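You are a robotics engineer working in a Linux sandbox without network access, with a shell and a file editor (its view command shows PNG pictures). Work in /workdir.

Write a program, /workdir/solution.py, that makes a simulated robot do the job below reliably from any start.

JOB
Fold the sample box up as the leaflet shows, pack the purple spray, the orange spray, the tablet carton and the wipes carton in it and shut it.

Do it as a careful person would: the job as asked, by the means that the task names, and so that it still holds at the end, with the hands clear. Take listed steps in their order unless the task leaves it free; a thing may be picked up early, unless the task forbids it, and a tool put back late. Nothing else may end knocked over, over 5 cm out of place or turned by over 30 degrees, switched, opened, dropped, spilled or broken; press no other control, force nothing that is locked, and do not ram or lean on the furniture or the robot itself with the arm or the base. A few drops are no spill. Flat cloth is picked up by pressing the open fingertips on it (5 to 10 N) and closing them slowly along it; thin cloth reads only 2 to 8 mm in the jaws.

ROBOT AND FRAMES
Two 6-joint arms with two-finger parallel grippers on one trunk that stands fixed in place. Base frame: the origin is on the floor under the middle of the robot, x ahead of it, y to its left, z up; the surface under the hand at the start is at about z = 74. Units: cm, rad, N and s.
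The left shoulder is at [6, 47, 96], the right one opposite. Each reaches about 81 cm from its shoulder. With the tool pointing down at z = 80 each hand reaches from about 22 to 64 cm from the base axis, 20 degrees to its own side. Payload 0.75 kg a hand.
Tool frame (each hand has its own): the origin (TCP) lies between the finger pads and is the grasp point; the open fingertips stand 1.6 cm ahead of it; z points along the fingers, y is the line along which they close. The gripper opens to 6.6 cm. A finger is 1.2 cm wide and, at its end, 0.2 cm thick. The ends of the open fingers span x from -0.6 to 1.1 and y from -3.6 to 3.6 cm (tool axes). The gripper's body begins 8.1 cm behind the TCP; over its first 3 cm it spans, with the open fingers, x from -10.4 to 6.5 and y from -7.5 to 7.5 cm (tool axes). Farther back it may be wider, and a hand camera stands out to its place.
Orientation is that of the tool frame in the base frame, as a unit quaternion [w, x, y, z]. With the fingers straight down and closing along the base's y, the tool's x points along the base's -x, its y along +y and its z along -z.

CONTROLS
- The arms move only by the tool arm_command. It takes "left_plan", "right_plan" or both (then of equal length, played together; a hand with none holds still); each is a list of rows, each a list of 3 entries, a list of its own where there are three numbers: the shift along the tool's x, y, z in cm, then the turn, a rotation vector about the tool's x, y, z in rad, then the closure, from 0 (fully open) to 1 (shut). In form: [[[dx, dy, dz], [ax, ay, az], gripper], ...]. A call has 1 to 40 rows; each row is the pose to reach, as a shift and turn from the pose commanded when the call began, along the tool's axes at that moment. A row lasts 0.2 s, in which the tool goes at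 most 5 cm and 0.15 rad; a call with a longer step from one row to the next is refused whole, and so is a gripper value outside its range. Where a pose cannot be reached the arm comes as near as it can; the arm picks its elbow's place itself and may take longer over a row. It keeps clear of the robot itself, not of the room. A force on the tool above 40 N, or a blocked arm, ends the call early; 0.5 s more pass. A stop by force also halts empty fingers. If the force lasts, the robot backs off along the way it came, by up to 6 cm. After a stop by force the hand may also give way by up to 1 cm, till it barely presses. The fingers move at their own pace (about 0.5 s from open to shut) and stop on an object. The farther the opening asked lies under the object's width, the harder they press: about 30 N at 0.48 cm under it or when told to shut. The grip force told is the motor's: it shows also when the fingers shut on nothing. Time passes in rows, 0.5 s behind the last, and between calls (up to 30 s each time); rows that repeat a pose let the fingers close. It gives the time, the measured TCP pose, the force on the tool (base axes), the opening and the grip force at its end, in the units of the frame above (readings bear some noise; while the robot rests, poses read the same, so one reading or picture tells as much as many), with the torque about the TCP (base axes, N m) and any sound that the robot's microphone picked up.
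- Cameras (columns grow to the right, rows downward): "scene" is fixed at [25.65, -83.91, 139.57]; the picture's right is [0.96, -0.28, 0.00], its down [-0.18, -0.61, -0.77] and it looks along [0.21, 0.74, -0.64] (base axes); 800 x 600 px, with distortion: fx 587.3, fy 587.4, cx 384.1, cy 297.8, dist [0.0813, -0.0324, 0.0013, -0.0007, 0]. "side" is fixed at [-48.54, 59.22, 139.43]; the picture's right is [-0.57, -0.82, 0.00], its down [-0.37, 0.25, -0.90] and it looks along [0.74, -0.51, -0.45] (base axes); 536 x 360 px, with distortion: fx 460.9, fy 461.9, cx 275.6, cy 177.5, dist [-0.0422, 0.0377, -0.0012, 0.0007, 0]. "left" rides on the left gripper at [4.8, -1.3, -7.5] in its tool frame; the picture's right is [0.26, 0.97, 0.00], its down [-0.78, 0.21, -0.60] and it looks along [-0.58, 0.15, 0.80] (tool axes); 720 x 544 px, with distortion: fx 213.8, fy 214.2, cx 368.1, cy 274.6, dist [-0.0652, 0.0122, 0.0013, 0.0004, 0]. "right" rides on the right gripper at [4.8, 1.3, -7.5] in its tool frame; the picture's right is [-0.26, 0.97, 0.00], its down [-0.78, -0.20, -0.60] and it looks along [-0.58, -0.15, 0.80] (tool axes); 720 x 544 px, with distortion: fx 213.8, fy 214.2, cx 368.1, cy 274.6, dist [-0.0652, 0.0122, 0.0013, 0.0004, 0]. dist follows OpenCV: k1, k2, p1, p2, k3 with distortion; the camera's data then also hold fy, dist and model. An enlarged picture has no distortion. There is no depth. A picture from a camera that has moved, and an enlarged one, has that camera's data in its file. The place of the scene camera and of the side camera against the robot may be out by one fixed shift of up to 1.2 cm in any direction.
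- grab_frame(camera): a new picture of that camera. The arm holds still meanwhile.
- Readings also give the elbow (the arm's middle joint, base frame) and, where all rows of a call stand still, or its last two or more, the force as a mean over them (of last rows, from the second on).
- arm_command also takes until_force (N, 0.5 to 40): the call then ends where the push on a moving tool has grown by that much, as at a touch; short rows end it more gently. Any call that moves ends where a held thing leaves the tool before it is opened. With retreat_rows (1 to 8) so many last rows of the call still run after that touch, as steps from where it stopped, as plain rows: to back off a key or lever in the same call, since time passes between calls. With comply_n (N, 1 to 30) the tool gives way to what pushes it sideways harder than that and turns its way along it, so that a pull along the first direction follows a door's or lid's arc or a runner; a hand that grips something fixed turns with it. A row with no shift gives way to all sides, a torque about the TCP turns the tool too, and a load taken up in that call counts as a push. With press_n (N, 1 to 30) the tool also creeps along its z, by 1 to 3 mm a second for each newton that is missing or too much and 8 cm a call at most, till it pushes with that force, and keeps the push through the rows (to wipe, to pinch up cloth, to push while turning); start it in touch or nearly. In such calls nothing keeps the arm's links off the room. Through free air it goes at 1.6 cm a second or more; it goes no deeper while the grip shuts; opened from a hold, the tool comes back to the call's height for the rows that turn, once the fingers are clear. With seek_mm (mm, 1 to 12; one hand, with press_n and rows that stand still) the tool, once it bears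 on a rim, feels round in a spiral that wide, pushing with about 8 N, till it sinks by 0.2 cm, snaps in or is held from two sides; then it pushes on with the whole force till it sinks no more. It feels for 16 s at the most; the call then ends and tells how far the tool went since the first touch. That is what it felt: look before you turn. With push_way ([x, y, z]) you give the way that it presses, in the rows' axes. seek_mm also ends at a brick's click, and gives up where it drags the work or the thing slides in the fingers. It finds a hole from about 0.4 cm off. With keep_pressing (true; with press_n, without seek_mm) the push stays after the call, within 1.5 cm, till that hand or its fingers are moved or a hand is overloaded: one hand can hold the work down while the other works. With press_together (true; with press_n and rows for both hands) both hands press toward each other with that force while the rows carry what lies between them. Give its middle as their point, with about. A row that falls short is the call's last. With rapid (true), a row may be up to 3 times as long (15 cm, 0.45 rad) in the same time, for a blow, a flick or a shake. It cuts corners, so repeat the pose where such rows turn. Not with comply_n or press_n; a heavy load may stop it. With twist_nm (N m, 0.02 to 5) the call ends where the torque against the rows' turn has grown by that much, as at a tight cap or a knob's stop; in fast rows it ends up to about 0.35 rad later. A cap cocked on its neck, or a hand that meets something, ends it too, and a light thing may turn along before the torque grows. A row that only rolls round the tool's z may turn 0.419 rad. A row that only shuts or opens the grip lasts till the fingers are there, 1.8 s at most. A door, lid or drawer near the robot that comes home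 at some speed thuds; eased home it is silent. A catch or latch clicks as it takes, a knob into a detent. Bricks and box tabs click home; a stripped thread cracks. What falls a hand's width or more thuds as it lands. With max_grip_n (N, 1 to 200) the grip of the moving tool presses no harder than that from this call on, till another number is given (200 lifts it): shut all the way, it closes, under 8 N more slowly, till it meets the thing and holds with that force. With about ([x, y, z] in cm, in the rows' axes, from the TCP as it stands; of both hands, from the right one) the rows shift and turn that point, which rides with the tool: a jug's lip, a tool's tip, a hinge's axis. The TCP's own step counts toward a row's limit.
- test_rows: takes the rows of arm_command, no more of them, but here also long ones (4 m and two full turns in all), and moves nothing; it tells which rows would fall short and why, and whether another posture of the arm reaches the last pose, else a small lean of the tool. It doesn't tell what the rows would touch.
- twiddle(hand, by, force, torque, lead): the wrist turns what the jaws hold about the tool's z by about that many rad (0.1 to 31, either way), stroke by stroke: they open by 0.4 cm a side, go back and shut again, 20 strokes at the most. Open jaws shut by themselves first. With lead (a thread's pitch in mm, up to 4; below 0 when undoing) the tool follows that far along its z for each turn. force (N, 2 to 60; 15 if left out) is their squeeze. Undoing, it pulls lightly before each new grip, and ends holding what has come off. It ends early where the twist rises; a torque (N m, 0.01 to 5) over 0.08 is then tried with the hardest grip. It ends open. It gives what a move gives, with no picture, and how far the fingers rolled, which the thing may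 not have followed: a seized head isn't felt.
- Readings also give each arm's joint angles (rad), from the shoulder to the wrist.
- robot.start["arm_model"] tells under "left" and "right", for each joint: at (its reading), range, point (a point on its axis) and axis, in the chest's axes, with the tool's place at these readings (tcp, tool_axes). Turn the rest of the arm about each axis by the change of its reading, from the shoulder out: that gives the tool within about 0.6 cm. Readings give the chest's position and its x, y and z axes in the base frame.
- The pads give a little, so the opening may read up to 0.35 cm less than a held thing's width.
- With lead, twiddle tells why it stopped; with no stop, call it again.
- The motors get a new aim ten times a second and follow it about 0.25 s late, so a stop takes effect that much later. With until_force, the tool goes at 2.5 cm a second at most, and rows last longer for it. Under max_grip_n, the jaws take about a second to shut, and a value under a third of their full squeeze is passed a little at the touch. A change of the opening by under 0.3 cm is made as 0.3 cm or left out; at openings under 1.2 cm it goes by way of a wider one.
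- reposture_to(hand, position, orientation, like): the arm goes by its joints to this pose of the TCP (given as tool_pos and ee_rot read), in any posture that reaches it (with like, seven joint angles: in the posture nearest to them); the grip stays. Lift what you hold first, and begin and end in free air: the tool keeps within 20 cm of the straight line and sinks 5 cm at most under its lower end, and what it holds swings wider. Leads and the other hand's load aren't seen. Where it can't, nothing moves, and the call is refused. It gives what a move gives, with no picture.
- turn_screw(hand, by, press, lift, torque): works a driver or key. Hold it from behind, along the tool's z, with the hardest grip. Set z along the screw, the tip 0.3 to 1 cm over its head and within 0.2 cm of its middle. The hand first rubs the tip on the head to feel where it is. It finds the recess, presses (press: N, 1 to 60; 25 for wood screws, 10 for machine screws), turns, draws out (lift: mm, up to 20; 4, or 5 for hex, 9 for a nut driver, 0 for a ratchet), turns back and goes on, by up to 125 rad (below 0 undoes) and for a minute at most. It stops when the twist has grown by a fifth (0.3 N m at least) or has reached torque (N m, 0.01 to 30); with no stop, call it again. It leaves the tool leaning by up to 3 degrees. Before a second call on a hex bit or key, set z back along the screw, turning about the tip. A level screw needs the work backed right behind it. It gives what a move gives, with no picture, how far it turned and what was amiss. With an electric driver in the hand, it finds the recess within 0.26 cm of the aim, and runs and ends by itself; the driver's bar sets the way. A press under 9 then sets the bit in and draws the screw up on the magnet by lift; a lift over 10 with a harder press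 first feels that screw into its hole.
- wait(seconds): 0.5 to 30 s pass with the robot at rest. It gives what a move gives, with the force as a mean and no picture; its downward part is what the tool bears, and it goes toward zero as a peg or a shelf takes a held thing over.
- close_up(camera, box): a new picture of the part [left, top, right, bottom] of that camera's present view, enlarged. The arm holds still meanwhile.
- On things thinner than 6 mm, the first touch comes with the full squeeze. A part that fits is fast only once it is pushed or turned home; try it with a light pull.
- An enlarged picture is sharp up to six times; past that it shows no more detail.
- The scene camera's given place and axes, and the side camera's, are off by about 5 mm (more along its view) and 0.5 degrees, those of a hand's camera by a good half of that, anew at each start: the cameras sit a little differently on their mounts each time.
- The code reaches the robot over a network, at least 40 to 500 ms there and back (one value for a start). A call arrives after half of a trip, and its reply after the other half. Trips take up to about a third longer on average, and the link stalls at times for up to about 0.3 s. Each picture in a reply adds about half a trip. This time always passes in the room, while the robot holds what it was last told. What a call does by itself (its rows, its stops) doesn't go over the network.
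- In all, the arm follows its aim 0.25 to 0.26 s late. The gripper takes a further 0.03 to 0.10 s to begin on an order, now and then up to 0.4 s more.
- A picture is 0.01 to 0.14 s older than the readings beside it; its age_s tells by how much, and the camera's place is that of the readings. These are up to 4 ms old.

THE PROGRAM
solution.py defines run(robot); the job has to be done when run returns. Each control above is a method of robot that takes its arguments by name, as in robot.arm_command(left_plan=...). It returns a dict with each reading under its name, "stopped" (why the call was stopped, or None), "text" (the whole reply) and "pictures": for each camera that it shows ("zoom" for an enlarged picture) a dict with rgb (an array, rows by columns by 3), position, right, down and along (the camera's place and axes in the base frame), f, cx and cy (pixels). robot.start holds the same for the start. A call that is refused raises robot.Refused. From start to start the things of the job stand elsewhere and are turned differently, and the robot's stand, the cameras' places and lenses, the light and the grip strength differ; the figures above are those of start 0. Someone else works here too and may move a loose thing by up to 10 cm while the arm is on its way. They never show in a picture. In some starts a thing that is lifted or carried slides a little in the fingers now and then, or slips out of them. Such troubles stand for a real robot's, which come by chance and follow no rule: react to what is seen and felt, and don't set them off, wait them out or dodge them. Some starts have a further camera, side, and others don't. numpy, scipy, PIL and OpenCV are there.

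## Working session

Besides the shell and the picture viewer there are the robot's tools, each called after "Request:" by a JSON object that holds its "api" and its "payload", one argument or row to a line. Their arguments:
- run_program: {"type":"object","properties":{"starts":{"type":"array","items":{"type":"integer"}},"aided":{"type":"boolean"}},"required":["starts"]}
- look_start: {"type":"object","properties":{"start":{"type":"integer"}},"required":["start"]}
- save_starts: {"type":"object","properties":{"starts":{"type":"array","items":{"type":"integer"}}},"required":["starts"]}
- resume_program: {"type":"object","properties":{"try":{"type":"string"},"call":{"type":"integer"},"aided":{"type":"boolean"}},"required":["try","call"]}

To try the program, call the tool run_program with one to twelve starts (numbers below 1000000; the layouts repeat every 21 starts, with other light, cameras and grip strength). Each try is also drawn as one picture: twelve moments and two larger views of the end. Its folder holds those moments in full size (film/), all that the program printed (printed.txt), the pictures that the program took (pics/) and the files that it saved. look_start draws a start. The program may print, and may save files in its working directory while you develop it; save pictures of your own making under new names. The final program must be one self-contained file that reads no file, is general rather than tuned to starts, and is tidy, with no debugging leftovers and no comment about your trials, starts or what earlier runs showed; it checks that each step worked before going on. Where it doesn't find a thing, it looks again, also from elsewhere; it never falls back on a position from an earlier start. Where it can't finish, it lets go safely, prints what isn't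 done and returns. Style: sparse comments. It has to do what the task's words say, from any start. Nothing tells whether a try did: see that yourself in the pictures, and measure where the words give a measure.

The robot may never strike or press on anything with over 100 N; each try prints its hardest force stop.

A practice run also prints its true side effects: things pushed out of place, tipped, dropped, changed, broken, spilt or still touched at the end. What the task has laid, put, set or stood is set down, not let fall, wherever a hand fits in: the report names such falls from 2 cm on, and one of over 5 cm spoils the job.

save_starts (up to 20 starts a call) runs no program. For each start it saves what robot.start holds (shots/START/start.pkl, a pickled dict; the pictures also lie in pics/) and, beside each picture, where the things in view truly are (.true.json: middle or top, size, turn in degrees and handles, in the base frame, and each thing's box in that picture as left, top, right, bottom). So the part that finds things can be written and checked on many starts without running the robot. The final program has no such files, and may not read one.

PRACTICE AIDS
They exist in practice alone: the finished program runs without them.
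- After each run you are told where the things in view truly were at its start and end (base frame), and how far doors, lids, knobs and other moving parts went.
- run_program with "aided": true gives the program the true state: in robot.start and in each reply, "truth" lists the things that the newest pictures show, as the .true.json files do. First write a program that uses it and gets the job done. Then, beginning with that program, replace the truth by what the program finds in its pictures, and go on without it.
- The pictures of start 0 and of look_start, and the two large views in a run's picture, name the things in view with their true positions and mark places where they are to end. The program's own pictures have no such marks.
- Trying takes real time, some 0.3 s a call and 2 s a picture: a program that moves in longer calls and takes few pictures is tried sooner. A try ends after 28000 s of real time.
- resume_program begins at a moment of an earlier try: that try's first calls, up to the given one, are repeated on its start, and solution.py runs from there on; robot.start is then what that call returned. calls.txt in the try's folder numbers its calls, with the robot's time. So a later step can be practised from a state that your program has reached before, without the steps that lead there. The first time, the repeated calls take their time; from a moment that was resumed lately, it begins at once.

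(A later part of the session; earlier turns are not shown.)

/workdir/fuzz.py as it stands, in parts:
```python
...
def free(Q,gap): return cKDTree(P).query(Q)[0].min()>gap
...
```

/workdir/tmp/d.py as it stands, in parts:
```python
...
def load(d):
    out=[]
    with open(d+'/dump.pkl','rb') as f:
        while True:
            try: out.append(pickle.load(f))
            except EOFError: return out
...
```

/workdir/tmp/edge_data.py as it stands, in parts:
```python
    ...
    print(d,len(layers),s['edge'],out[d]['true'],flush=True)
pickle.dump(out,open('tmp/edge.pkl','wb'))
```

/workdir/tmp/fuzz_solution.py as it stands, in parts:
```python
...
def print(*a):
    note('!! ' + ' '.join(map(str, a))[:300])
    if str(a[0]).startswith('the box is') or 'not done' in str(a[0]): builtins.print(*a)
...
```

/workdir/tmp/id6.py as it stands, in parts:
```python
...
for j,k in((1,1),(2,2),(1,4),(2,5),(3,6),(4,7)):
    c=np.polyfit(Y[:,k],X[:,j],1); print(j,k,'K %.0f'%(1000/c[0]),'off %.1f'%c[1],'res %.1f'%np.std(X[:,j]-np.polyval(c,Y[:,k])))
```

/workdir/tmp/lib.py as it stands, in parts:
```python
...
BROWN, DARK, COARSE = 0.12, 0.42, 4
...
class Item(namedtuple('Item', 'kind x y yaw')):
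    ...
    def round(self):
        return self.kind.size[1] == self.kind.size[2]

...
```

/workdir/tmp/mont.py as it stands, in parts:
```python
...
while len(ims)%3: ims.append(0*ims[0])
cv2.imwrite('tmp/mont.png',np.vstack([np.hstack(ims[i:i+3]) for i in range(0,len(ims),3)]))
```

```bash
cd /workdir && cat > tmp/edge2.py <<'E'
from tmp.d import *
D=pickle.load(open('tmp/edge.pkl','rb')); xs=np.arange(12,44,0.5)
ims=[];seen=set()
for d,e in D.items():
    L=e['layers'].astype('f4'); rgb,free=L[...,:3],L[...,3]
    grey=rgb[...,0]-rgb[...,2]<BROWN
    known=free*grey; bare=known*(rgb.mean(-1)>0.5)
    frac=bare.sum(0)/(known.sum(0)+1e-3); w=np.minimum(known.sum(0),3)
    prof=(frac*w).sum(0)/(w.sum(0)+1e-3)
    lay=int(d.split('start')[1])%21
    step=[prof[k:k+6].mean()-prof[max(k-6,0):k].mean() for k in range(2,len(xs)-6)]
    print(d[5:],lay,e['old'],e['true'],xs[2+np.argmax(step)],round(max(step),2),'off %.1f'%e['off'],' '.join('%d'%min(9,p*10) for p in prof[::2]))
    if lay not in seen:
        seen.add(lay)
        mean=(rgb*free[...,None]).sum(0)/(free.sum(0)[...,None]+1e-3)
        im=np.hstack([mean,np.dstack([frac,frac,frac*(w>1)])]); im=cv2.resize((np.clip(im,0,1)*255).astype('u1')[...,::-1],None,fx=2,fy=4,interpolation=0).copy()
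        cv2.putText(im,str(lay),(5,20),0,0.6,(0,0,255),2); ims.append(im)
while len(ims)%5: ims.append(0*ims[0])
cv2.imwrite('tmp/mont.png',np.vstack([np.hstack(ims[i:i+5]) for i in range(0,len(ims),5)]))
E
python3 tmp/edge2.py | sort -k2 -n | cut -c1-130
```

```text
095_start21 0 24.0 25 25.0 0.75 off 0.2 0 1 1 1 1 1 1 1 1 1 1 1 2 9 9 9 9 9 8 8 8 7 8 8 8 8 8 8 9 9 9 9
097_start21 0 24.5 25 25.0 0.76 off 0.2 0 0 1 1 1 1 1 1 1 1 1 1 2 9 9 9 9 9 8 8 7 8 9 9 9 7 8 8 9 9 9 9
102_start42 0 24.5 25 25.0 0.76 off 0.1 0 1 1 1 1 1 1 2 1 1 1 1 2 9 9 9 9 9 8 8 8 7 8 9 8 8 8 9 9 9 9 9
104_start63 0 24.5 25 25.0 0.8 off 0.2 1 1 1 1 1 1 1 1 1 1 1 1 1 9 9 9 9 9 8 8 8 7 8 9 8 8 8 8 9 9 9 9
097_start22 1 24.5 24 25.0 0.77 off 0.1 0 0 0 1 1 1 1 1 1 1 1 1 1 9 9 9 9 9 9 9 9 9 9 8 8 8 8 8 8 8 8 8
102_start43 1 24.0 24 24.5 0.8 off 0.0 0 0 0 0 1 0 1 0 1 1 1 1 1 9 9 9 9 9 9 9 9 9 9 9 9 9 9 9 8 8 9 9
104_start64 1 24.5 24 24.5 0.76 off -0.0 0 0 0 1 1 1 1 1 1 1 1 1 2 9 9 9 9 9 9 9 9 9 9 9 8 8 9 9 8 8 9 9
097_start23 2 29.0 30 29.0 0.84 off -0.6 1 1 1 2 2 2 1 1 1 1 1 1 1 1 1 1 1 9 9 9 9 9 9 9 8 7 9 9 9 9 8 8
102_start44 2 28.5 30 29.0 0.79 off -0.7 1 1 1 2 2 2 2 2 2 2 1 1 1 1 1 1 1 9 9 9 9 9 9 8 8 7 9 9 8 8 7 7
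103_start65 2 28.5 30 29.0 0.78 off -0.6 1 1 1 2 2 2 1 1 1 1 1 1 1 1 1 1 1 9 9 9 9 9 9 8 8 7 9 8 8 8 7 7
094_start3 3 23.5 23.5 24.0 0.82 off -0.6 1 1 2 2 1 1 1 1 1 1 1 1 7 9 9 9 9 9 9 9 9 9 8 8 8 7 7 7 6 6 7 7
095_start24 3 24.0 23.5 24.0 0.84 off -0.6 0 0 1 1 0 0 1 0 0 0 0 0 7 9 9 9 9 9 9 9 9 9 8 8 7 6 6 7 7 6 7 7
102_start45 3 23.5 23.5 24.0 0.77 off -0.6 1 2 2 2 1 1 1 1 1 1 1 1 7 9 9 9 9 9 9 9 9 9 9 8 8 7 7 8 7 6 7 7
104_start66 3 24.0 23.5 24.5 0.82 off -0.5 1 1 2 2 2 2 1 1 1 1 0 0 4 9 9 9 9 9 9 9 9 9 9 8 8 7 6 7 6 6 6 7
097_start25 4 28.0 27.5 29.5 0.79 off -0.2 0 0 1 1 1 1 1 1 1 1 1 1 1 1 1 1 1 2 9 9 9 9 9 9 8 7 7 7 7 7 8 7
102_start46 4 29.0 27.5 29.5 0.8 off -0.2 0 0 1 1 1 1 1 1 1 1 1 1 1 1 1 1 1 2 9 9 9 9 9 9 8 7 8 7 8 8 8 8
104_start67 4 28.0 27.5 29.5 0.79 off -0.2 0 0 0 1 1 1 1 1 1 1 1 1 1 1 1 1 1 2 9 9 9 9 9 9 8 7 7 7 7 8 8 8
095_start26 5 29.0 28.5 29.5 0.82 off -0.2 0 0 1 1 1 2 2 2 2 1 2 1 1 1 1 1 1 2 9 9 9 9 9 9 9 9 9 9 9 9 8 9
096_start26 5 29.0 28.5 29.5 0.82 off -0.2 0 0 1 1 1 2 2 2 2 1 1 1 1 1 1 1 1 2 9 9 9 9 9 9 9 9 9 9 9 9 8 9
097_start26 5 29.0 28.5 29.5 0.82 off -0.2 0 0 1 1 1 2 2 2 2 1 1 1 1 1 1 1 1 2 9 9 9 9 9 9 9 9 9 9 9 9 8 9
102_start47 5 29.0 28.5 29.5 0.78 off -0.2 0 0 1 1 2 2 2 2 2 2 1 1 1 2 1 1 2 2 9 9 9 9 9 9 9 9 9 9 9 9 8 9
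103_start68 5 29.0 28.5 29.5 0.8 off -0.2 0 0 1 2 2 2 2 2 2 1 1 1 1 1 1 1 1 2 9 9 9 9 9 9 9 9 9 9 9 9 9 9
097_start27 6 29.5 30 30.0 0.85 off 0.3 0 1 1 1 1 1 1 2 2 2 2 1 1 1 1 1 1 1 9 9 9 9 9 9 8 8 8 8 7 6 7 7
102_start48 6 29.5 30 30.0 0.84 off 0.2 0 0 1 1 1 1 1 1 1 1 1 1 1 1 1 1 1 1 9 9 9 9 9 9 8 8 9 9 7 6 6 7
104_start69 6 29.5 30 30.0 0.86 off 0.2 0 0 1 1 1 1 1 1 1 1 1 1 1 1 1 1 1 1 9 9 9 9 9 9 8 8 9 8 8 7 7 7
095_start28 7 24.5 25 24.5 0.79 off -0.0 0 0 1 1 1 1 1 1 1 1 1 1 1 9 9 9 9 9 9 9 8 7 7 7 7 8 8 8 9 9 9 9
096_start28 7 24.5 25 25.0 0.8 off 0.0 0 0 1 1 1 1 1 1 1 1 1 1 1 9 9 9 9 9 9 9 8 7 7 7 7 9 8 8 9 9 9 9
102_start49 7 24.5 25 25.0 0.84 off 0.1 0 0 0 1 1 1 1 1 1 1 1 1 1 9 9 9 9 9 9 9 9 7 7 7 8 9 8 7 9 9 9 9
104_start70 7 24.5 25 25.0 0.8 off -0.0 0 0 0 1 1 1 1 1 1 1 1 1 1 9 9 9 9 9 9 9 7 6 6 7 7 8 7 7 8 9 9 9
099_start29 8 28.5 27.5 29.0 0.76 off -0.8 0 0 0 1 1 1 1 1 1 1 1 1 1 1 1 1 2 9 9 9 9 9 9 9 7 7 7 7 9 8 8 8
103_start50 8 28.5 27.5 29.0 0.73 off -0.9 1 1 1 1 1 1 1 1 1 1 1 2 1 1 1 1 3 9 9 9 9 9 9 9 7 6 6 7 8 7 7 7
095_start30 9 19.0 20.5 20.0 0.73 off 0.4 1 0 0 0 1 1 2 2 7 9 9 9 9 8 8 8 9 9 9 9 9 9 9 9 9 9 9 9 9 9 9 9
103_start51 9 18.5 20.5 20.0 0.74 off 0.3 1 1 1 1 1 1 2 2 9 9 9 9 9 8 8 8 8 9 8 8 9 8 9 9 9 9 9 9 9 9 9 9
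099_start31 10 24.0 23.5 24.5 0.76 off -0.1 1 1 1 1 1 1 1 1 1 1 1 1 1 9 9 9 9 9 9 9 9 9 9 8 8 8 9 9 9 9 9 9
103_start52 10 24.5 23.5 25.0 0.74 off -0.0 1 1 1 1 1 2 2 1 2 1 1 2 2 9 9 9 9 9 9 9 9 9 8 8 8 8 8 8 8 8 8 8
094_start11 11 24.0 24 25.0 0.78 off 0.1 1 1 2 2 2 2 2 2 2 2 1 1 1 9 9 9 9 9 9 9 8 8 8 8 9 9 8 8 8 9 9 9
095_start32 11 24.5 24 25.0 0.78 off 0.1 1 2 2 2 2 2 2 2 2 2 2 1 1 9 9 9 9 9 9 9 8 8 8 8 9 9 8 8 8 9 9 9
097_start32 11 24.5 24 25.0 0.78 off 0.1 1 1 2 2 3 3 2 2 2 2 2 1 2 9 9 9 9 9 9 9 8 8 8 8 9 9 8 8 8 9 9 9
098_start32 11 24.5 24 25.0 0.78 off 0.1 1 2 2 2 2 2 2 2 2 2 2 1 1 9 9 9 9 9 9 9 8 8 8 8 9 9 8 8 8 9 9 9
103_start53 11 24.0 24 25.0 0.79 off 0.1 1 2 2 2 2 2 2 2 2 2 1 1 1 9 9 9 9 9 9 9 8 8 8 8 9 9 8 8 9 9 9 9
099_start33 12 24.5 23 25.0 0.82 off 0.1 0 0 0 1 1 1 1 1 1 1 1 1 1 9 9 9 9 9 9 9 9 9 8 8 8 9 8 8 9 9 9 9
103_start54 12 24.5 23 25.0 0.83 off 0.1 0 0 0 1 1 1 1 1 1 1 1 1 1 9 9 9 9 9 9 9 9 8 8 8 8 9 8 8 8 9 9 9
094_start13 13 25.0 24 25.0 0.83 off 0.3 0 0 1 1 0 0 0 1 1 1 1 1 1 9 9 9 9 9 9 8 8 8 9 9 9 9 8 8 9 9 9 9
095_start34 13 25.0 24 25.0 0.83 off 0.4 0 0 1 1 1 0 0 0 1 0 1 1 1 9 9 9 9 9 9 8 8 8 9 9 9 9 8 8 9 9 9 9
096_start34 13 25.0 24 25.0 0.84 off 0.4 0 0 1 1 1 0 0 1 0 0 1 1 1 9 9 9 9 9 9 8 8 8 9 9 9 9 8 8 9 9 9 9
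103_start55 13 25.0 24 25.0 0.85 off 0.4 0 0 0 1 0 0 0 1 0 1 1 1 1 9 9 9 9 9 9 8 8 7 8 9 9 9 8 8 8 9 9 9
094_start14 14 24.5 24 25.0 0.74 off 0.0 1 1 1 1 1 2 2 2 2 2 2 2 2 9 9 9 9 9 8 8 8 8 8 8 8 7 8 8 8 8 9 9
099_start35 14 24.0 24 24.5 0.78 off -0.1 1 1 1 1 1 1 1 1 1 1 1 1 2 9 9 9 9 9 8 8 8 8 8 8 7 7 8 8 8 9 9 9
104_start56 14 24.0 24 24.5 0.79 off -0.2 1 1 1 1 1 2 2 2 2 1 1 1 2 9 9 9 9 9 8 8 8 8 8 9 8 8 8 8 9 9 9 9
099_start36 15 20.0 18 20.0 0.74 off 0.5 0 0 0 0 0 1 1 2 5 9 9 9 9 9 8 8 7 7 8 7 8 8 8 8 7 7 8 9 9 9 9 9
094_start16 16 29.5 30 29.5 0.69 off -0.0 0 0 0 1 1 1 1 1 1 1 1 1 1 1 1 2 2 2 9 9 9 9 9 9 9 8 6 7 6 7 8 8
095_start37 16 29.5 30 29.5 0.66 off -0.0 0 0 0 1 0 0 0 0 1 1 1 1 1 1 1 2 2 3 9 9 9 9 9 9 9 7 5 6 7 7 8 7
096_start37 16 29.5 30 29.5 0.65 off -0.0 0 0 0 1 1 1 0 1 1 1 1 1 1 1 1 2 2 3 9 9 9 9 9 9 9 7 5 7 7 7 8 7
097_start37 16 29.5 30 29.5 0.71 off -0.0 0 0 0 1 0 0 0 0 1 1 1 1 1 1 1 1 2 2 9 9 9 9 9 9 9 7 5 6 6 8 8 7
104_start58 16 16.0 30 29.5 0.69 off -0.1 0 0 0 1 1 1 1 1 1 1 1 1 1 1 1 2 2 3 9 9 9 9 9 9 9 8 6 7 7 7 9 7
099_start38 17 24.5 25 24.5 0.74 off -0.1 0 0 0 1 1 1 1 1 1 1 1 1 3 9 9 9 9 9 9 9 9 9 9 9 9 9 9 8 9 8 8 9
104_start59 17 24.5 25 24.5 0.79 off -0.1 0 0 0 1 1 1 1 1 1 1 1 1 2 9 9 9 9 9 9 9 9 9 9 9 9 8 9 8 8 8 8 8
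099_start39 18 18.5 28.5 19.0 0.75 off -0.7 1 1 1 2 2 2 2 9 9 9 9 9 9 9 9 9 9 9 9 9 9 9 9 9 9 9 9 9 9 9 9 9
104_start60 18 18.5 28.5 19.0 0.8 off -0.8 0 1 1 1 1 1 1 9 9 9 9 9 9 9 9 9 9 9 9 9 9 9 9 9 9 9 9 9 9 9 9 9
094_start19 19 17.5 23.5 19.5 0.72 off -0.2 1 1 1 1 1 2 2 3 9 9 9 9 9 9 9 9 9 9 9 9 9 9 8 9 9 9 9 9 9 9 9 9
099_start40 19 17.0 23.5 19.5 0.72 off -0.3 1 1 1 1 1 2 2 3 9 9 9 9 9 9 9 9 9 9 9 9 9 9 9 9 9 9 9 9 9 9 9 9
104_start61 19 17.0 23.5 19.5 0.68 off -0.4 1 1 1 1 1 2 2 3 9 9 9 9 9 9 9 9 9 9 9 9 9 8 9 9 9 9 9 9 9 9 9 9
```

View /workdir/tmp/mont.png

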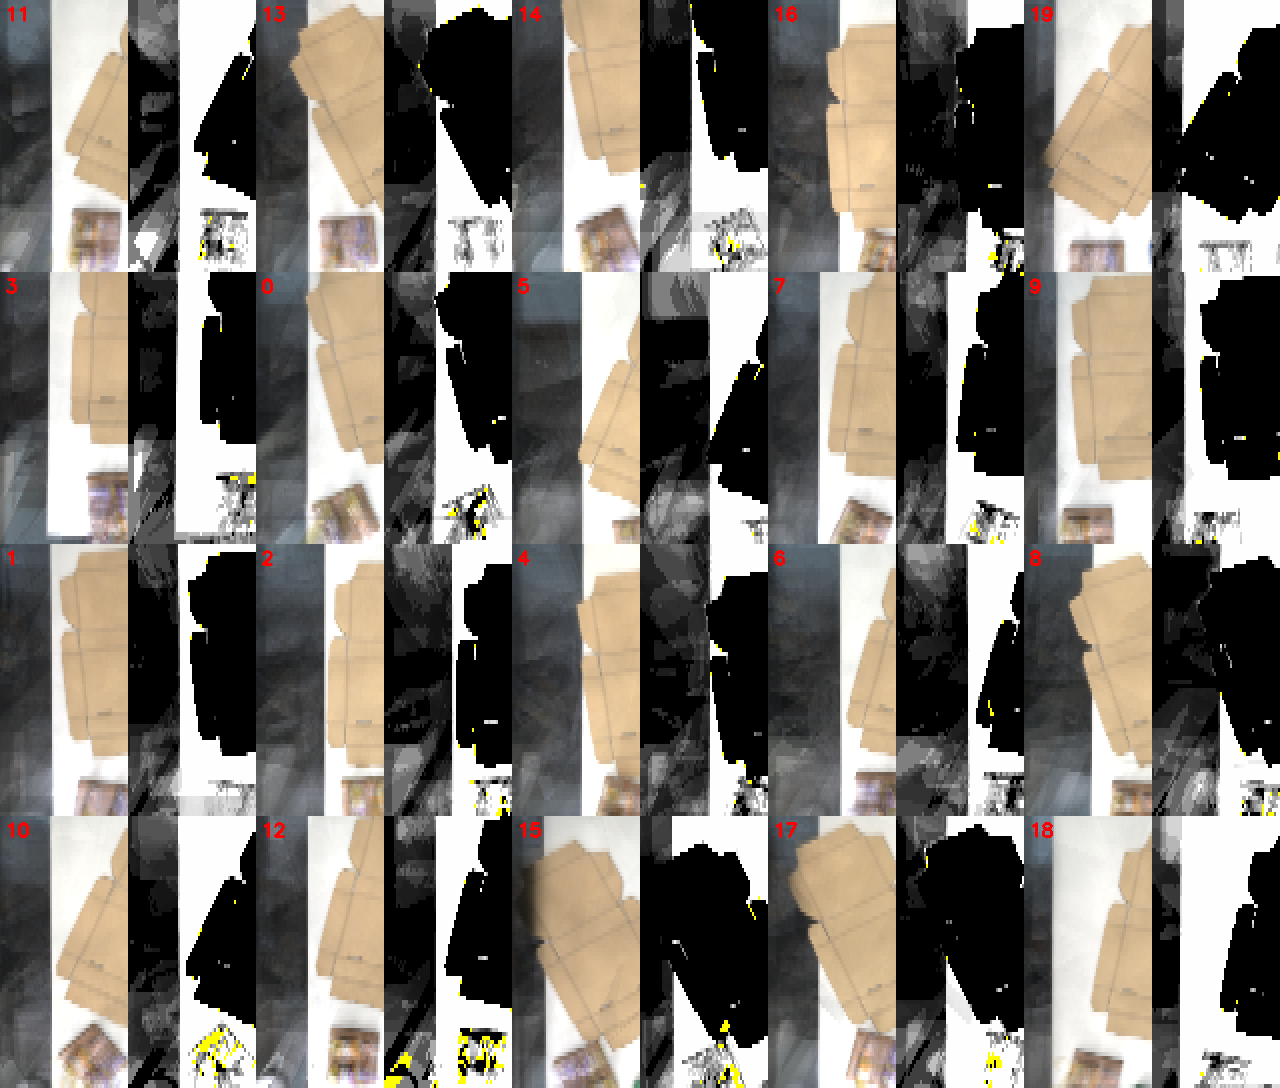

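```bash
cd /workdir && cat src/g_moves.py
```

```text
# ---------------------------------------------------------------- the moves that fold card

PIN_FORCE, HOLD_FORCE, MOST_TILT, SPREAD = 22.0, 18.0, 46.0, 4.0
YIELD, SET, MOST_BENT = 15.0, 0.62, 171.0
LOCKED = {'front': 90.0, 'rim': 79.0, 'inner': 100.0}


def rest_of(bent):
    """Where a crease comes to rest after it has been bent that far."""
    return SET * max(bent - YIELD, 0)


class Section:
    """A cut across a chain of parallel creases: s runs outward from the first one, h up from the table."""

    def __init__(self, chain, along, lean, side):
        self.chain, self.along, self.lean, self.side = chain, along, lean, side
        panel = PANELS[chain[0]]
        self.out = panel.out
        self.axis = np.cross(self.out, UP)
        self.foot = panel.hinge * [1, 1, 0] + self.axis * along
        last = PANEL_POINTS[chain[-1]] - self.foot
        self.lengths = np.diff([(PANELS[name].hinge - self.foot) @ self.out for name in chain]
                               + [(last[np.abs(last @ self.axis) < 0.8] @ self.out).max()])

    def faces(self, angles):
        """Points (panel, face, place along it, s and h) on the outer and the inner face of each panel."""
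        a = np.cumsum([angles[name] for name in self.chain])
        ways, normals = np.column_stack([cosd(a), sind(a)]), np.column_stack([-sind(a), cosd(a)])
        spans = ways * self.lengths[:, None]
        middles = (np.cumsum(spans, 0) - spans + [0, CARD / 2])[:, None] + np.linspace(0, 1, 49)[:, None] * spans[:, None]
        return np.stack([middles + normals[:, None] * face for face in (-CARD / 2, CARD / 2)], 1)

    def place(self, tip, tilt, w, force=0.0, finger=-1):
        """The pose with the inner (-1) or the outer (1) fingertip at tip."""
        R = about(self.axis, tilt) @ about(self.out, self.lean) @ frame(-UP, self.out * self.side)
        return tip_pose(self.foot + self.out * tip[0] + UP * tip[1], R, w, finger * self.side, -UP * force)

    @staticmethod
    def reach(points, tip, tilt):
        """How far points are from the inner fingertip along the jaws and up the finger."""
        s, h = (np.reshape(points, (-1, 2)) - tip).T
        return s * cosd(tilt) + h * sind(tilt), h * cosd(tilt) - s * sind(tilt)

    def width(self, points, tip, tilt):
        """The opening at which the outer finger touches."""
        across, up = self.reach(points, tip, tilt)
        return (across - TIP_THICK - FACE_LEAN * np.maximum(up, 0))[up > -0.05].max(initial=0)


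class Stroke(Section):
    """One finger pins the panel beside a crease; the other takes the flap's edge and the hand rolls over the pin."""

    def __init__(self, box, chain, goal, along, lean=0, side=1, dip=-3.0):
        super().__init__(chain, along, lean, side)
        self.name, self.start = chain[0], box.angles[chain[0]]
        faces = self.faces(box.angles)
        self.flat, self.extra = self.start < 7, 0.0
        self.level = dip if self.flat else -1.6
        self.pin = np.array([max(faces[..., 0].max() + (0.1 if self.flat else 0.8) - OPEN - TIP_THICK, 0.45 - self.lengths[0]), CARD])
        self.course = self.plan_course(max(goal, self.start + 2.0))
        self.bent = self.course[-1][0]

    def plan_course(self, goal):
        """(fold, tilt, opening) such that the edge never has to slide up the finger."""
        depth = self.reach(self.faces({self.name: self.start})[0, 0, -1], self.pin, self.level)[1][0]
        course, tilt = [], self.level
        for angle in np.linspace(self.start, goal, int((goal - self.start) / 4) + 2):
            faces = self.faces({self.name: angle})[0]
            span = faces[0, -1] - self.pin
            left = depth * np.interp(angle - self.start, (0, 50), (1, 0.85))
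            sticking = np.degrees(np.arctan2(span[1], span[0]) - np.arcsin(min(left / np.hypot(*span), 1)))
            if sticking > (31 if self.flat else 40 + 9 * (angle > 105)):
                break
            tilt = min(max(tilt, sticking, angle - 85), MOST_TILT)
            across, up = self.reach(faces, self.pin, tilt)
            if course and (across + FACE_LEAN * up)[up > 0].min(initial=9) < 0.5:
                break
            course.append((angle, tilt, self.width(faces, self.pin, tilt)))
        return course

    def pose(self, tilt, w, force=0.0, inward=0.0):
        return self.place(self.pin, tilt, w)._replace(push=-UP * force - self.out * inward)

    def beside(self, gap, force=0.0):
        """The outer fingertip stands on the table, that far from the flat flap's edge."""
        return self.place((self.lengths[0] + gap - OPEN - TIP_THICK, CARD), self.level, OPEN, force)

    def pressed(self, angle, tilt, w, tighter=0.0):
        """The push is least while the hand rolls far over, where the arm's friction adds most to it."""
        force = np.interp(angle, (70, 110), (PIN_FORCE - 1, 17)) + self.extra
        pose = self.pose(tilt, w, force, np.interp(angle, (20, 90), (3, 1.5)))
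        return pose._replace(w=w - tighter)

    def way_out(self, w):
        tilt = self.course[-1][1]
        if self.bent < 100:
            return [self.pose(tilt, min(w + more, OPEN), 12) for more in (0.3, 0.6, 0.9)]
        return [self.pose(tilt, max(w, 4.0), 10), self.pose(min(tilt, 26), OPEN, 6)]

    def option(self, cost, lean, side):
        self.lean, self.side = lean, side
        keys = [(self.start, self.level, OPEN), self.course[len(self.course) // 2], self.course[-1]]
        return Option(cost, [self.pressed(*key) for key in keys] + self.way_out(self.course[-1][2])[-1:],
                      [{self.name: a} for a in [key[0] for key in keys] + [max(rest_of(self.bent), self.start)]],
                      [self.name, PANELS[self.name].parent], self.foot + self.out * self.pin[0], (self.along, lean, side))


class Prise(Section):
    """The outer finger, leaning back like a ramp, slips under the front flap and lifts it."""
    TILT, DEPTH, RAMP = -40, 1.6, 54

    def __init__(self, along, lean, side):
        super().__init__(FRONT_CHAIN, along, lean, side)
        self.states = [{'front': a, 'rim': min(a / 2, 12), 'inner': min(a / 2, 12)} for a in np.linspace(7, 58, 13)]
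        tips = [np.array([11.2, 0.15]), np.array([9.3, 0.15])]
        for state in self.states:
            steep = max(sum(state.values()), self.RAMP)
            tips.append(self.faces(state)[-1, 0, -1] - self.DEPTH * np.array([cosd(steep), sind(steep)]) + [0.16, -0.13])
        self.poses = [self.place(tip, self.TILT, 5.0, finger=1) for tip in tips]
        self.states = [{}, {}] + self.states

    def option(self, cost, team):
        keys = [0, 1, 8, -1]
        return Option(cost, [self.poses[k] for k in keys], [self.states[k] for k in keys], FRONT_CHAIN, None, self, team=team)


class Roll(Section):
    """The inner finger takes the inner wall over; the outer one follows behind the front wall, at the gap."""
    # front fold, top fold, tilt, depth, gap, least opening, push
    KEYS = [(55, 25, -26, 1.6, -9, 0.3, 6), (86, 34, -24, 1.5, -9, 4.7, 6), (85, 64, -22, 1.3, 0.6, 6.0, 12),
            (84, 95, -16, 1.2, 0.6, 4.7, 13), (86, 122, -4, 1.2, 0.3, 0.3, 14), (89, 150, 5, 1.2, 0, 0.3, 8), (91, 180, 5, 1.2, 0, 0.3, 0)]

    def __init__(self, box, along, lean, side):
        super().__init__(FRONT_CHAIN, along, lean, side)
        front, top = box.angles['front'], box.angles['rim'] + box.angles['inner']
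        if top < 68:
            keys = [(front, top, -26, 1.5, -9, 0.3, 0)] + [key for key in self.KEYS if key[0] + key[1] > front + top + 15]
            self.states = [self.state(front, top)]
            self.poses = [shifted(self.over(*keys[0]), self.out * 1.2)]
        else:
            top = min(top, 140)
            keys = [(86, top, np.interp(top, (68, 122), (-34, -10)), 1.2, 0.2, 0.3, 0)] + [key for key in self.KEYS if key[1] > top + 5]
            self.states = [self.state(a, top) for a in (front, *np.linspace(front, 86, 5))]
            self.poses = [self.behind(state, 1.5 * (k == 0)) for k, state in enumerate(self.states)]
        for f in np.linspace(0, len(keys) - 1, 5 * len(keys) - 4):
            key = [np.interp(f, range(len(keys)), column) for column in zip(*keys)]
            self.poses.append(self.over(*key))
            self.states.append(self.state(*key[:2]))

    @staticmethod
    def state(front, top):
        return {'front': front, 'rim': min(0.75 * top, 90), 'inner': max(0.25 * top, top - 90)}

    def over(self, front, top, tilt, depth, gap, least, push):
        faces, steep = self.faces(self.state(front, top)), max(front + top, 112 + tilt)
        tip = faces[-1, 0, -1] - depth * np.array([cosd(steep), sind(steep)]) - [TIP_THICK * (steep > 180), 0]
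        pose = self.place(tip, tilt, np.clip(self.width(faces, tip, tilt) + gap, least, OPEN))
        return pose._replace(push=push * (UP * cosd(steep) - self.out * sind(steep)))

    def pinch(self, tilt, w=0.0):
        return self.place((-0.57, 1.6), tilt, 0.0)._replace(w=w)

    def behind(self, state, gap):
        """A top that is bent over already gives no hold, so the outer finger raises the wall."""
        steep = max(state['front'], Prise.RAMP)
        tip = self.faces(state)[0, 0, -1] - 1.2 * np.array([cosd(steep), sind(steep)]) + [0.16 + gap, -0.13]
        return self.place(tip, Prise.TILT, OPEN, finger=1)

    def option(self, cost):
        keys = [0, 5, *range(6, len(self.poses), 5)]
        return Option(cost, [self.poses[k] for k in keys], [self.states[k] for k in keys],
                      FRONT_CHAIN + ['fore ear+', 'fore ear-'], None, self)


def lid_state(total):
    back = np.interp(total, (50, 100), (50, 90)) if total > 50 else total
    return {'back': back, 'lid': total - back}


class Lift:
    """The hand takes a wing, which pivots between the fingertips, and draws the back wall up by it."""

    def __init__(self, box, mark, side, top, tilt):
        self.args, wing, sign = (mark, side, top, tilt), 'wing' + mark, int(mark + '1')
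        self.states, self.poses = [], []
        for f in np.linspace(0, 1, 19):
            state = {'back': box.angles['back'] * (1 - f) + top * f, 'lid': box.angles['lid'] * (1 - f) + 3 * f}
            point = box.folded(state).at(wing, [11.3 * sign, -19.8, CARD / 2])
            R = about(-EX, tilt * f - 10 * (1 - f)) @ frame(-UP, EX * side)
            outward = UP * sind(state['back']) - EY * cosd(state['back'])
            self.states.append(state)
            self.poses.append(Pose(point - R @ [TIP_X, 0, TIP_Z], R, 0.0, 2 * outward))

    def option(self, cost):
        keys = [0, 9, 18, 10]
        return Option(cost, [self.poses[k]._replace(w=2.5 * (k in (0, 10))) for k in keys], [self.states[k] for k in keys],
                      ['wing' + self.args[0]], None, self.args, team=self.args[2])


class Push(Section):
    """Shut fingers take the lid over from behind, then back the box while its flap is tucked in."""
    AJAR = 150

    def __init__(self, box, lean, side, tilt):
        super().__init__(['back', 'lid'], 0, lean, side)
        self.tilt, self.lid = tilt, box.angles['lid']
        self.start = np.clip(box.angles['back'] + self.lid - 9, 13, self.AJAR - 20)
        self.first = shifted(self.pose(self.start), self.out * 3.0)

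    def state(self, total):
        lid = max(lid_state(total)['lid'], self.lid)
        return {'back': total - lid, 'lid': lid}

    def pose(self, total, force=0.0):
        tilt = np.interp(total, (50, 110), (self.tilt, -32))
        steep, depth = max(total, 112 + tilt), np.interp(total, (40, 95, 118), (3.8, 3.0, 6.0))
        tip = self.faces(self.state(total))[1, 0, -1] - depth * np.array([cosd(steep), sind(steep)])
        return self.place(tip + [0.2 * sind(steep), 0], tilt, 0.0)._replace(
            push=force * (UP * cosd(total) - self.out * sind(total)))

    def sweep(self, start, end):
        return [self.pose(total, 2) for total in np.linspace(start, end, int((end - start) / 4) + 2)]

    def behind(self, s, h=4.2, force=0.0):
        return self.place((s, h), -32, 0.0)._replace(push=-self.out * force)

    def option(self, cost):
        keys = np.linspace(self.start, self.AJAR, 4).tolist()
        return Option(cost, [self.first] + [self.pose(a) for a in keys] + [self.behind(0.2)],
                      [{}] + [self.state(a) for a in keys + [self.AJAR]], ['back', 'lid', 'flap'], None, self)


class Tuck(Section):
    """The hand holds the box by its rim, then straddles the lid's edge and steers the flap in behind the front wall."""
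    TILT, SPAN, ON_FLAP = -29, 3.5, -30.6

    def __init__(self, box, lean, side, tilt):
        super().__init__(['front'], 0, lean, side)
        self.box, self.tilt, rest = box, tilt, box.angles['flap']
        self.rim = self.place((-0.35, 5.15), tilt, 0.0, HOLD_FORCE, finger=1)
        self.ready = self.place((4.0, 13.0), -40, self.SPAN, finger=1)
        self.catch = [self.pose(Push.AJAR, rest, gap=2.0), self.pose(Push.AJAR, rest), self.pose(Push.AJAR + 2, rest + 4, 2)]
        self.keys = [(Push.AJAR + 2, rest + 4, 2), (155, max(85, rest + 4), 4), (158, 104, 6), (168, 104, 6)]

    def pose(self, total, flap, force=0.0, gap=0.0):
        there = self.box.folded({**lid_state(total), 'flap': flap})
        _, y, h = there.at('flap', [0, self.ON_FLAP, -gap - TIP_THICK])
        return self.place((y - self.foot[1], h), self.TILT, self.SPAN, finger=1)._replace(push=there.frames['flap'][0][:, 2] * force)

    def on_lid(self, total, force=0.0, gap=0.0):
        _, y, h = self.box.folded(lid_state(total)).at('lid', [0, -25.3, -gap - 0.1])
        return self.place((y - self.foot[1], h), np.interp(total, (168, 171, 180), (self.TILT, -15, 4)), self.SPAN, force)

    def option(self, cost):
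        return Option(cost, [self.rim, self.ready, self.catch[0], self.pose(*self.keys[-1]), self.on_lid(180, 10)],
                      [{}] + [lid_state(Push.AJAR)] * 2 + [{**lid_state(total), 'flap': 108} for total in (168, 180)],
                      ['lid', 'flap', 'rim', 'front', 'inner'], None, self)


class Sweep:
    """One finger of the open hand takes an ear round; it begins low, so that the wall stays upright and the ear off the floor."""
    GOAL, TOP = 181.0, 4.7

    def __init__(self, ear, heading, lean, tilt, side):
        self.ear, self.end = ear, np.array([np.sign(PANELS[ear].hinge[0]), PANELS[ear].out[1], 1])
        self.heading, self.slant, self.side = heading, np.tan(np.radians([tilt, lean])), side

    def pose(self, box, angle, gap=0.0):
        heading, w = self.heading + min(angle, 0), np.interp(angle, (0, 60), (OPEN, 4.4))
        across = self.end * [(cosd(heading), sind(heading), 0), (-sind(heading), cosd(heading), 0)]
        R = frame(-UP - self.slant @ across, across[0] * self.side)
        tip, upper = np.split((FINGER[:8] + EY * w / 2) * [1, self.side, 1] @ R.T, 2)
        there, height = box.folded({self.ear: angle}), np.interp(angle, (25, 110), (1.1, 2.9))
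        point, outward = there.at(self.ear, self.end * [9.5 + height, 12.0, 0]), -there.frames[self.ear][0][:, 2]
        p = np.r_[point[:2] - tip.mean(0)[:2], height - tip[:, 2].min()]
        part = np.minimum((self.TOP - p[2] - tip[:, 2]) / (upper - tip)[:, 2], 1)
        shape = p + np.vstack([tip, tip + (upper - tip) * part[:, None], tip + UP * (self.TOP - height) * bool(gap)])
        return Pose(p + outward * (gap - ((shape - point) @ outward).min()), R, w)

    def course(self, box, count):
        """The ear's angles and the hand's poses, from just outside the ear on."""
        angles = np.linspace(box.angles[self.ear], self.GOAL, count)
        return angles, [self.pose(box, angle, 0.9 * (k == 0)) for k, angle in enumerate(angles)]

    def options(self, box, cost):
        (angles, poses), touches = self.course(box, 6), [self.ear, PANELS[self.ear].parent]
        gap = min(finger_gap(shifted(poses[0], UP * height), box.points(touches)) for height in (0, 1.8, 3.6))
        return [Option(cost, poses, [{self.ear: angle} for angle in angles], touches, None, self)] * bool(gap > 0.6)


def floor_holds(spots, folds=({},)):
    """Ways to press on the box's floor with shut fingers."""
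    return [Option((lean / 40) ** 2 + 0.2 * rank, [standing(np.array([*spot, CARD]), R)._replace(push=-UP * HOLD_FORCE)]
                   * len(folds), folds, pin=np.array([*spot, 0.0]))
            for rank, spot in enumerate(spots) for lean, R in attitudes((0, 18, 32, 44))]


def wall_holds(box, folds):
    """Ways to press crosswise on the top of a side wall with shut fingers."""
    found = []
    for (name, sign), along, lean, spin in itertools.product(zip(SIDES, (1, -1)), (0, 3), LEANS, (0, 180)):
        pose = standing(box.at(name, [14.42 * sign, along, CARD / 2]), about(EX, lean) @ about(UP, spin) @ DOWN)
        found.append(Option((lean / 40) ** 2 + along / 10, [pose._replace(push=-UP * HOLD_FORCE)] * len(folds), folds, [name]))
    return found


def wall_grips(marks, tilt, w=5.0, height=2.0):
    """Ways to take a side wall between the fingers."""
    found = []
    for mark, along, lean, side in itertools.product(marks, (0, -3, 3), LEANS, (1, -1)):
        cut = Section(['side' + mark], along, lean, side)
        R = about(cut.axis, tilt) @ about(cut.out, lean) @ frame(-UP, cut.out * side)
        pose = standing(cut.foot - cut.out * height * sind(tilt) + UP * height, R)._replace(w=w)
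        found.append(Option((lean / 30) ** 2, [pose, shifted(pose, UP * 3)], [{}], cut.chain, team=mark))
    return found
```

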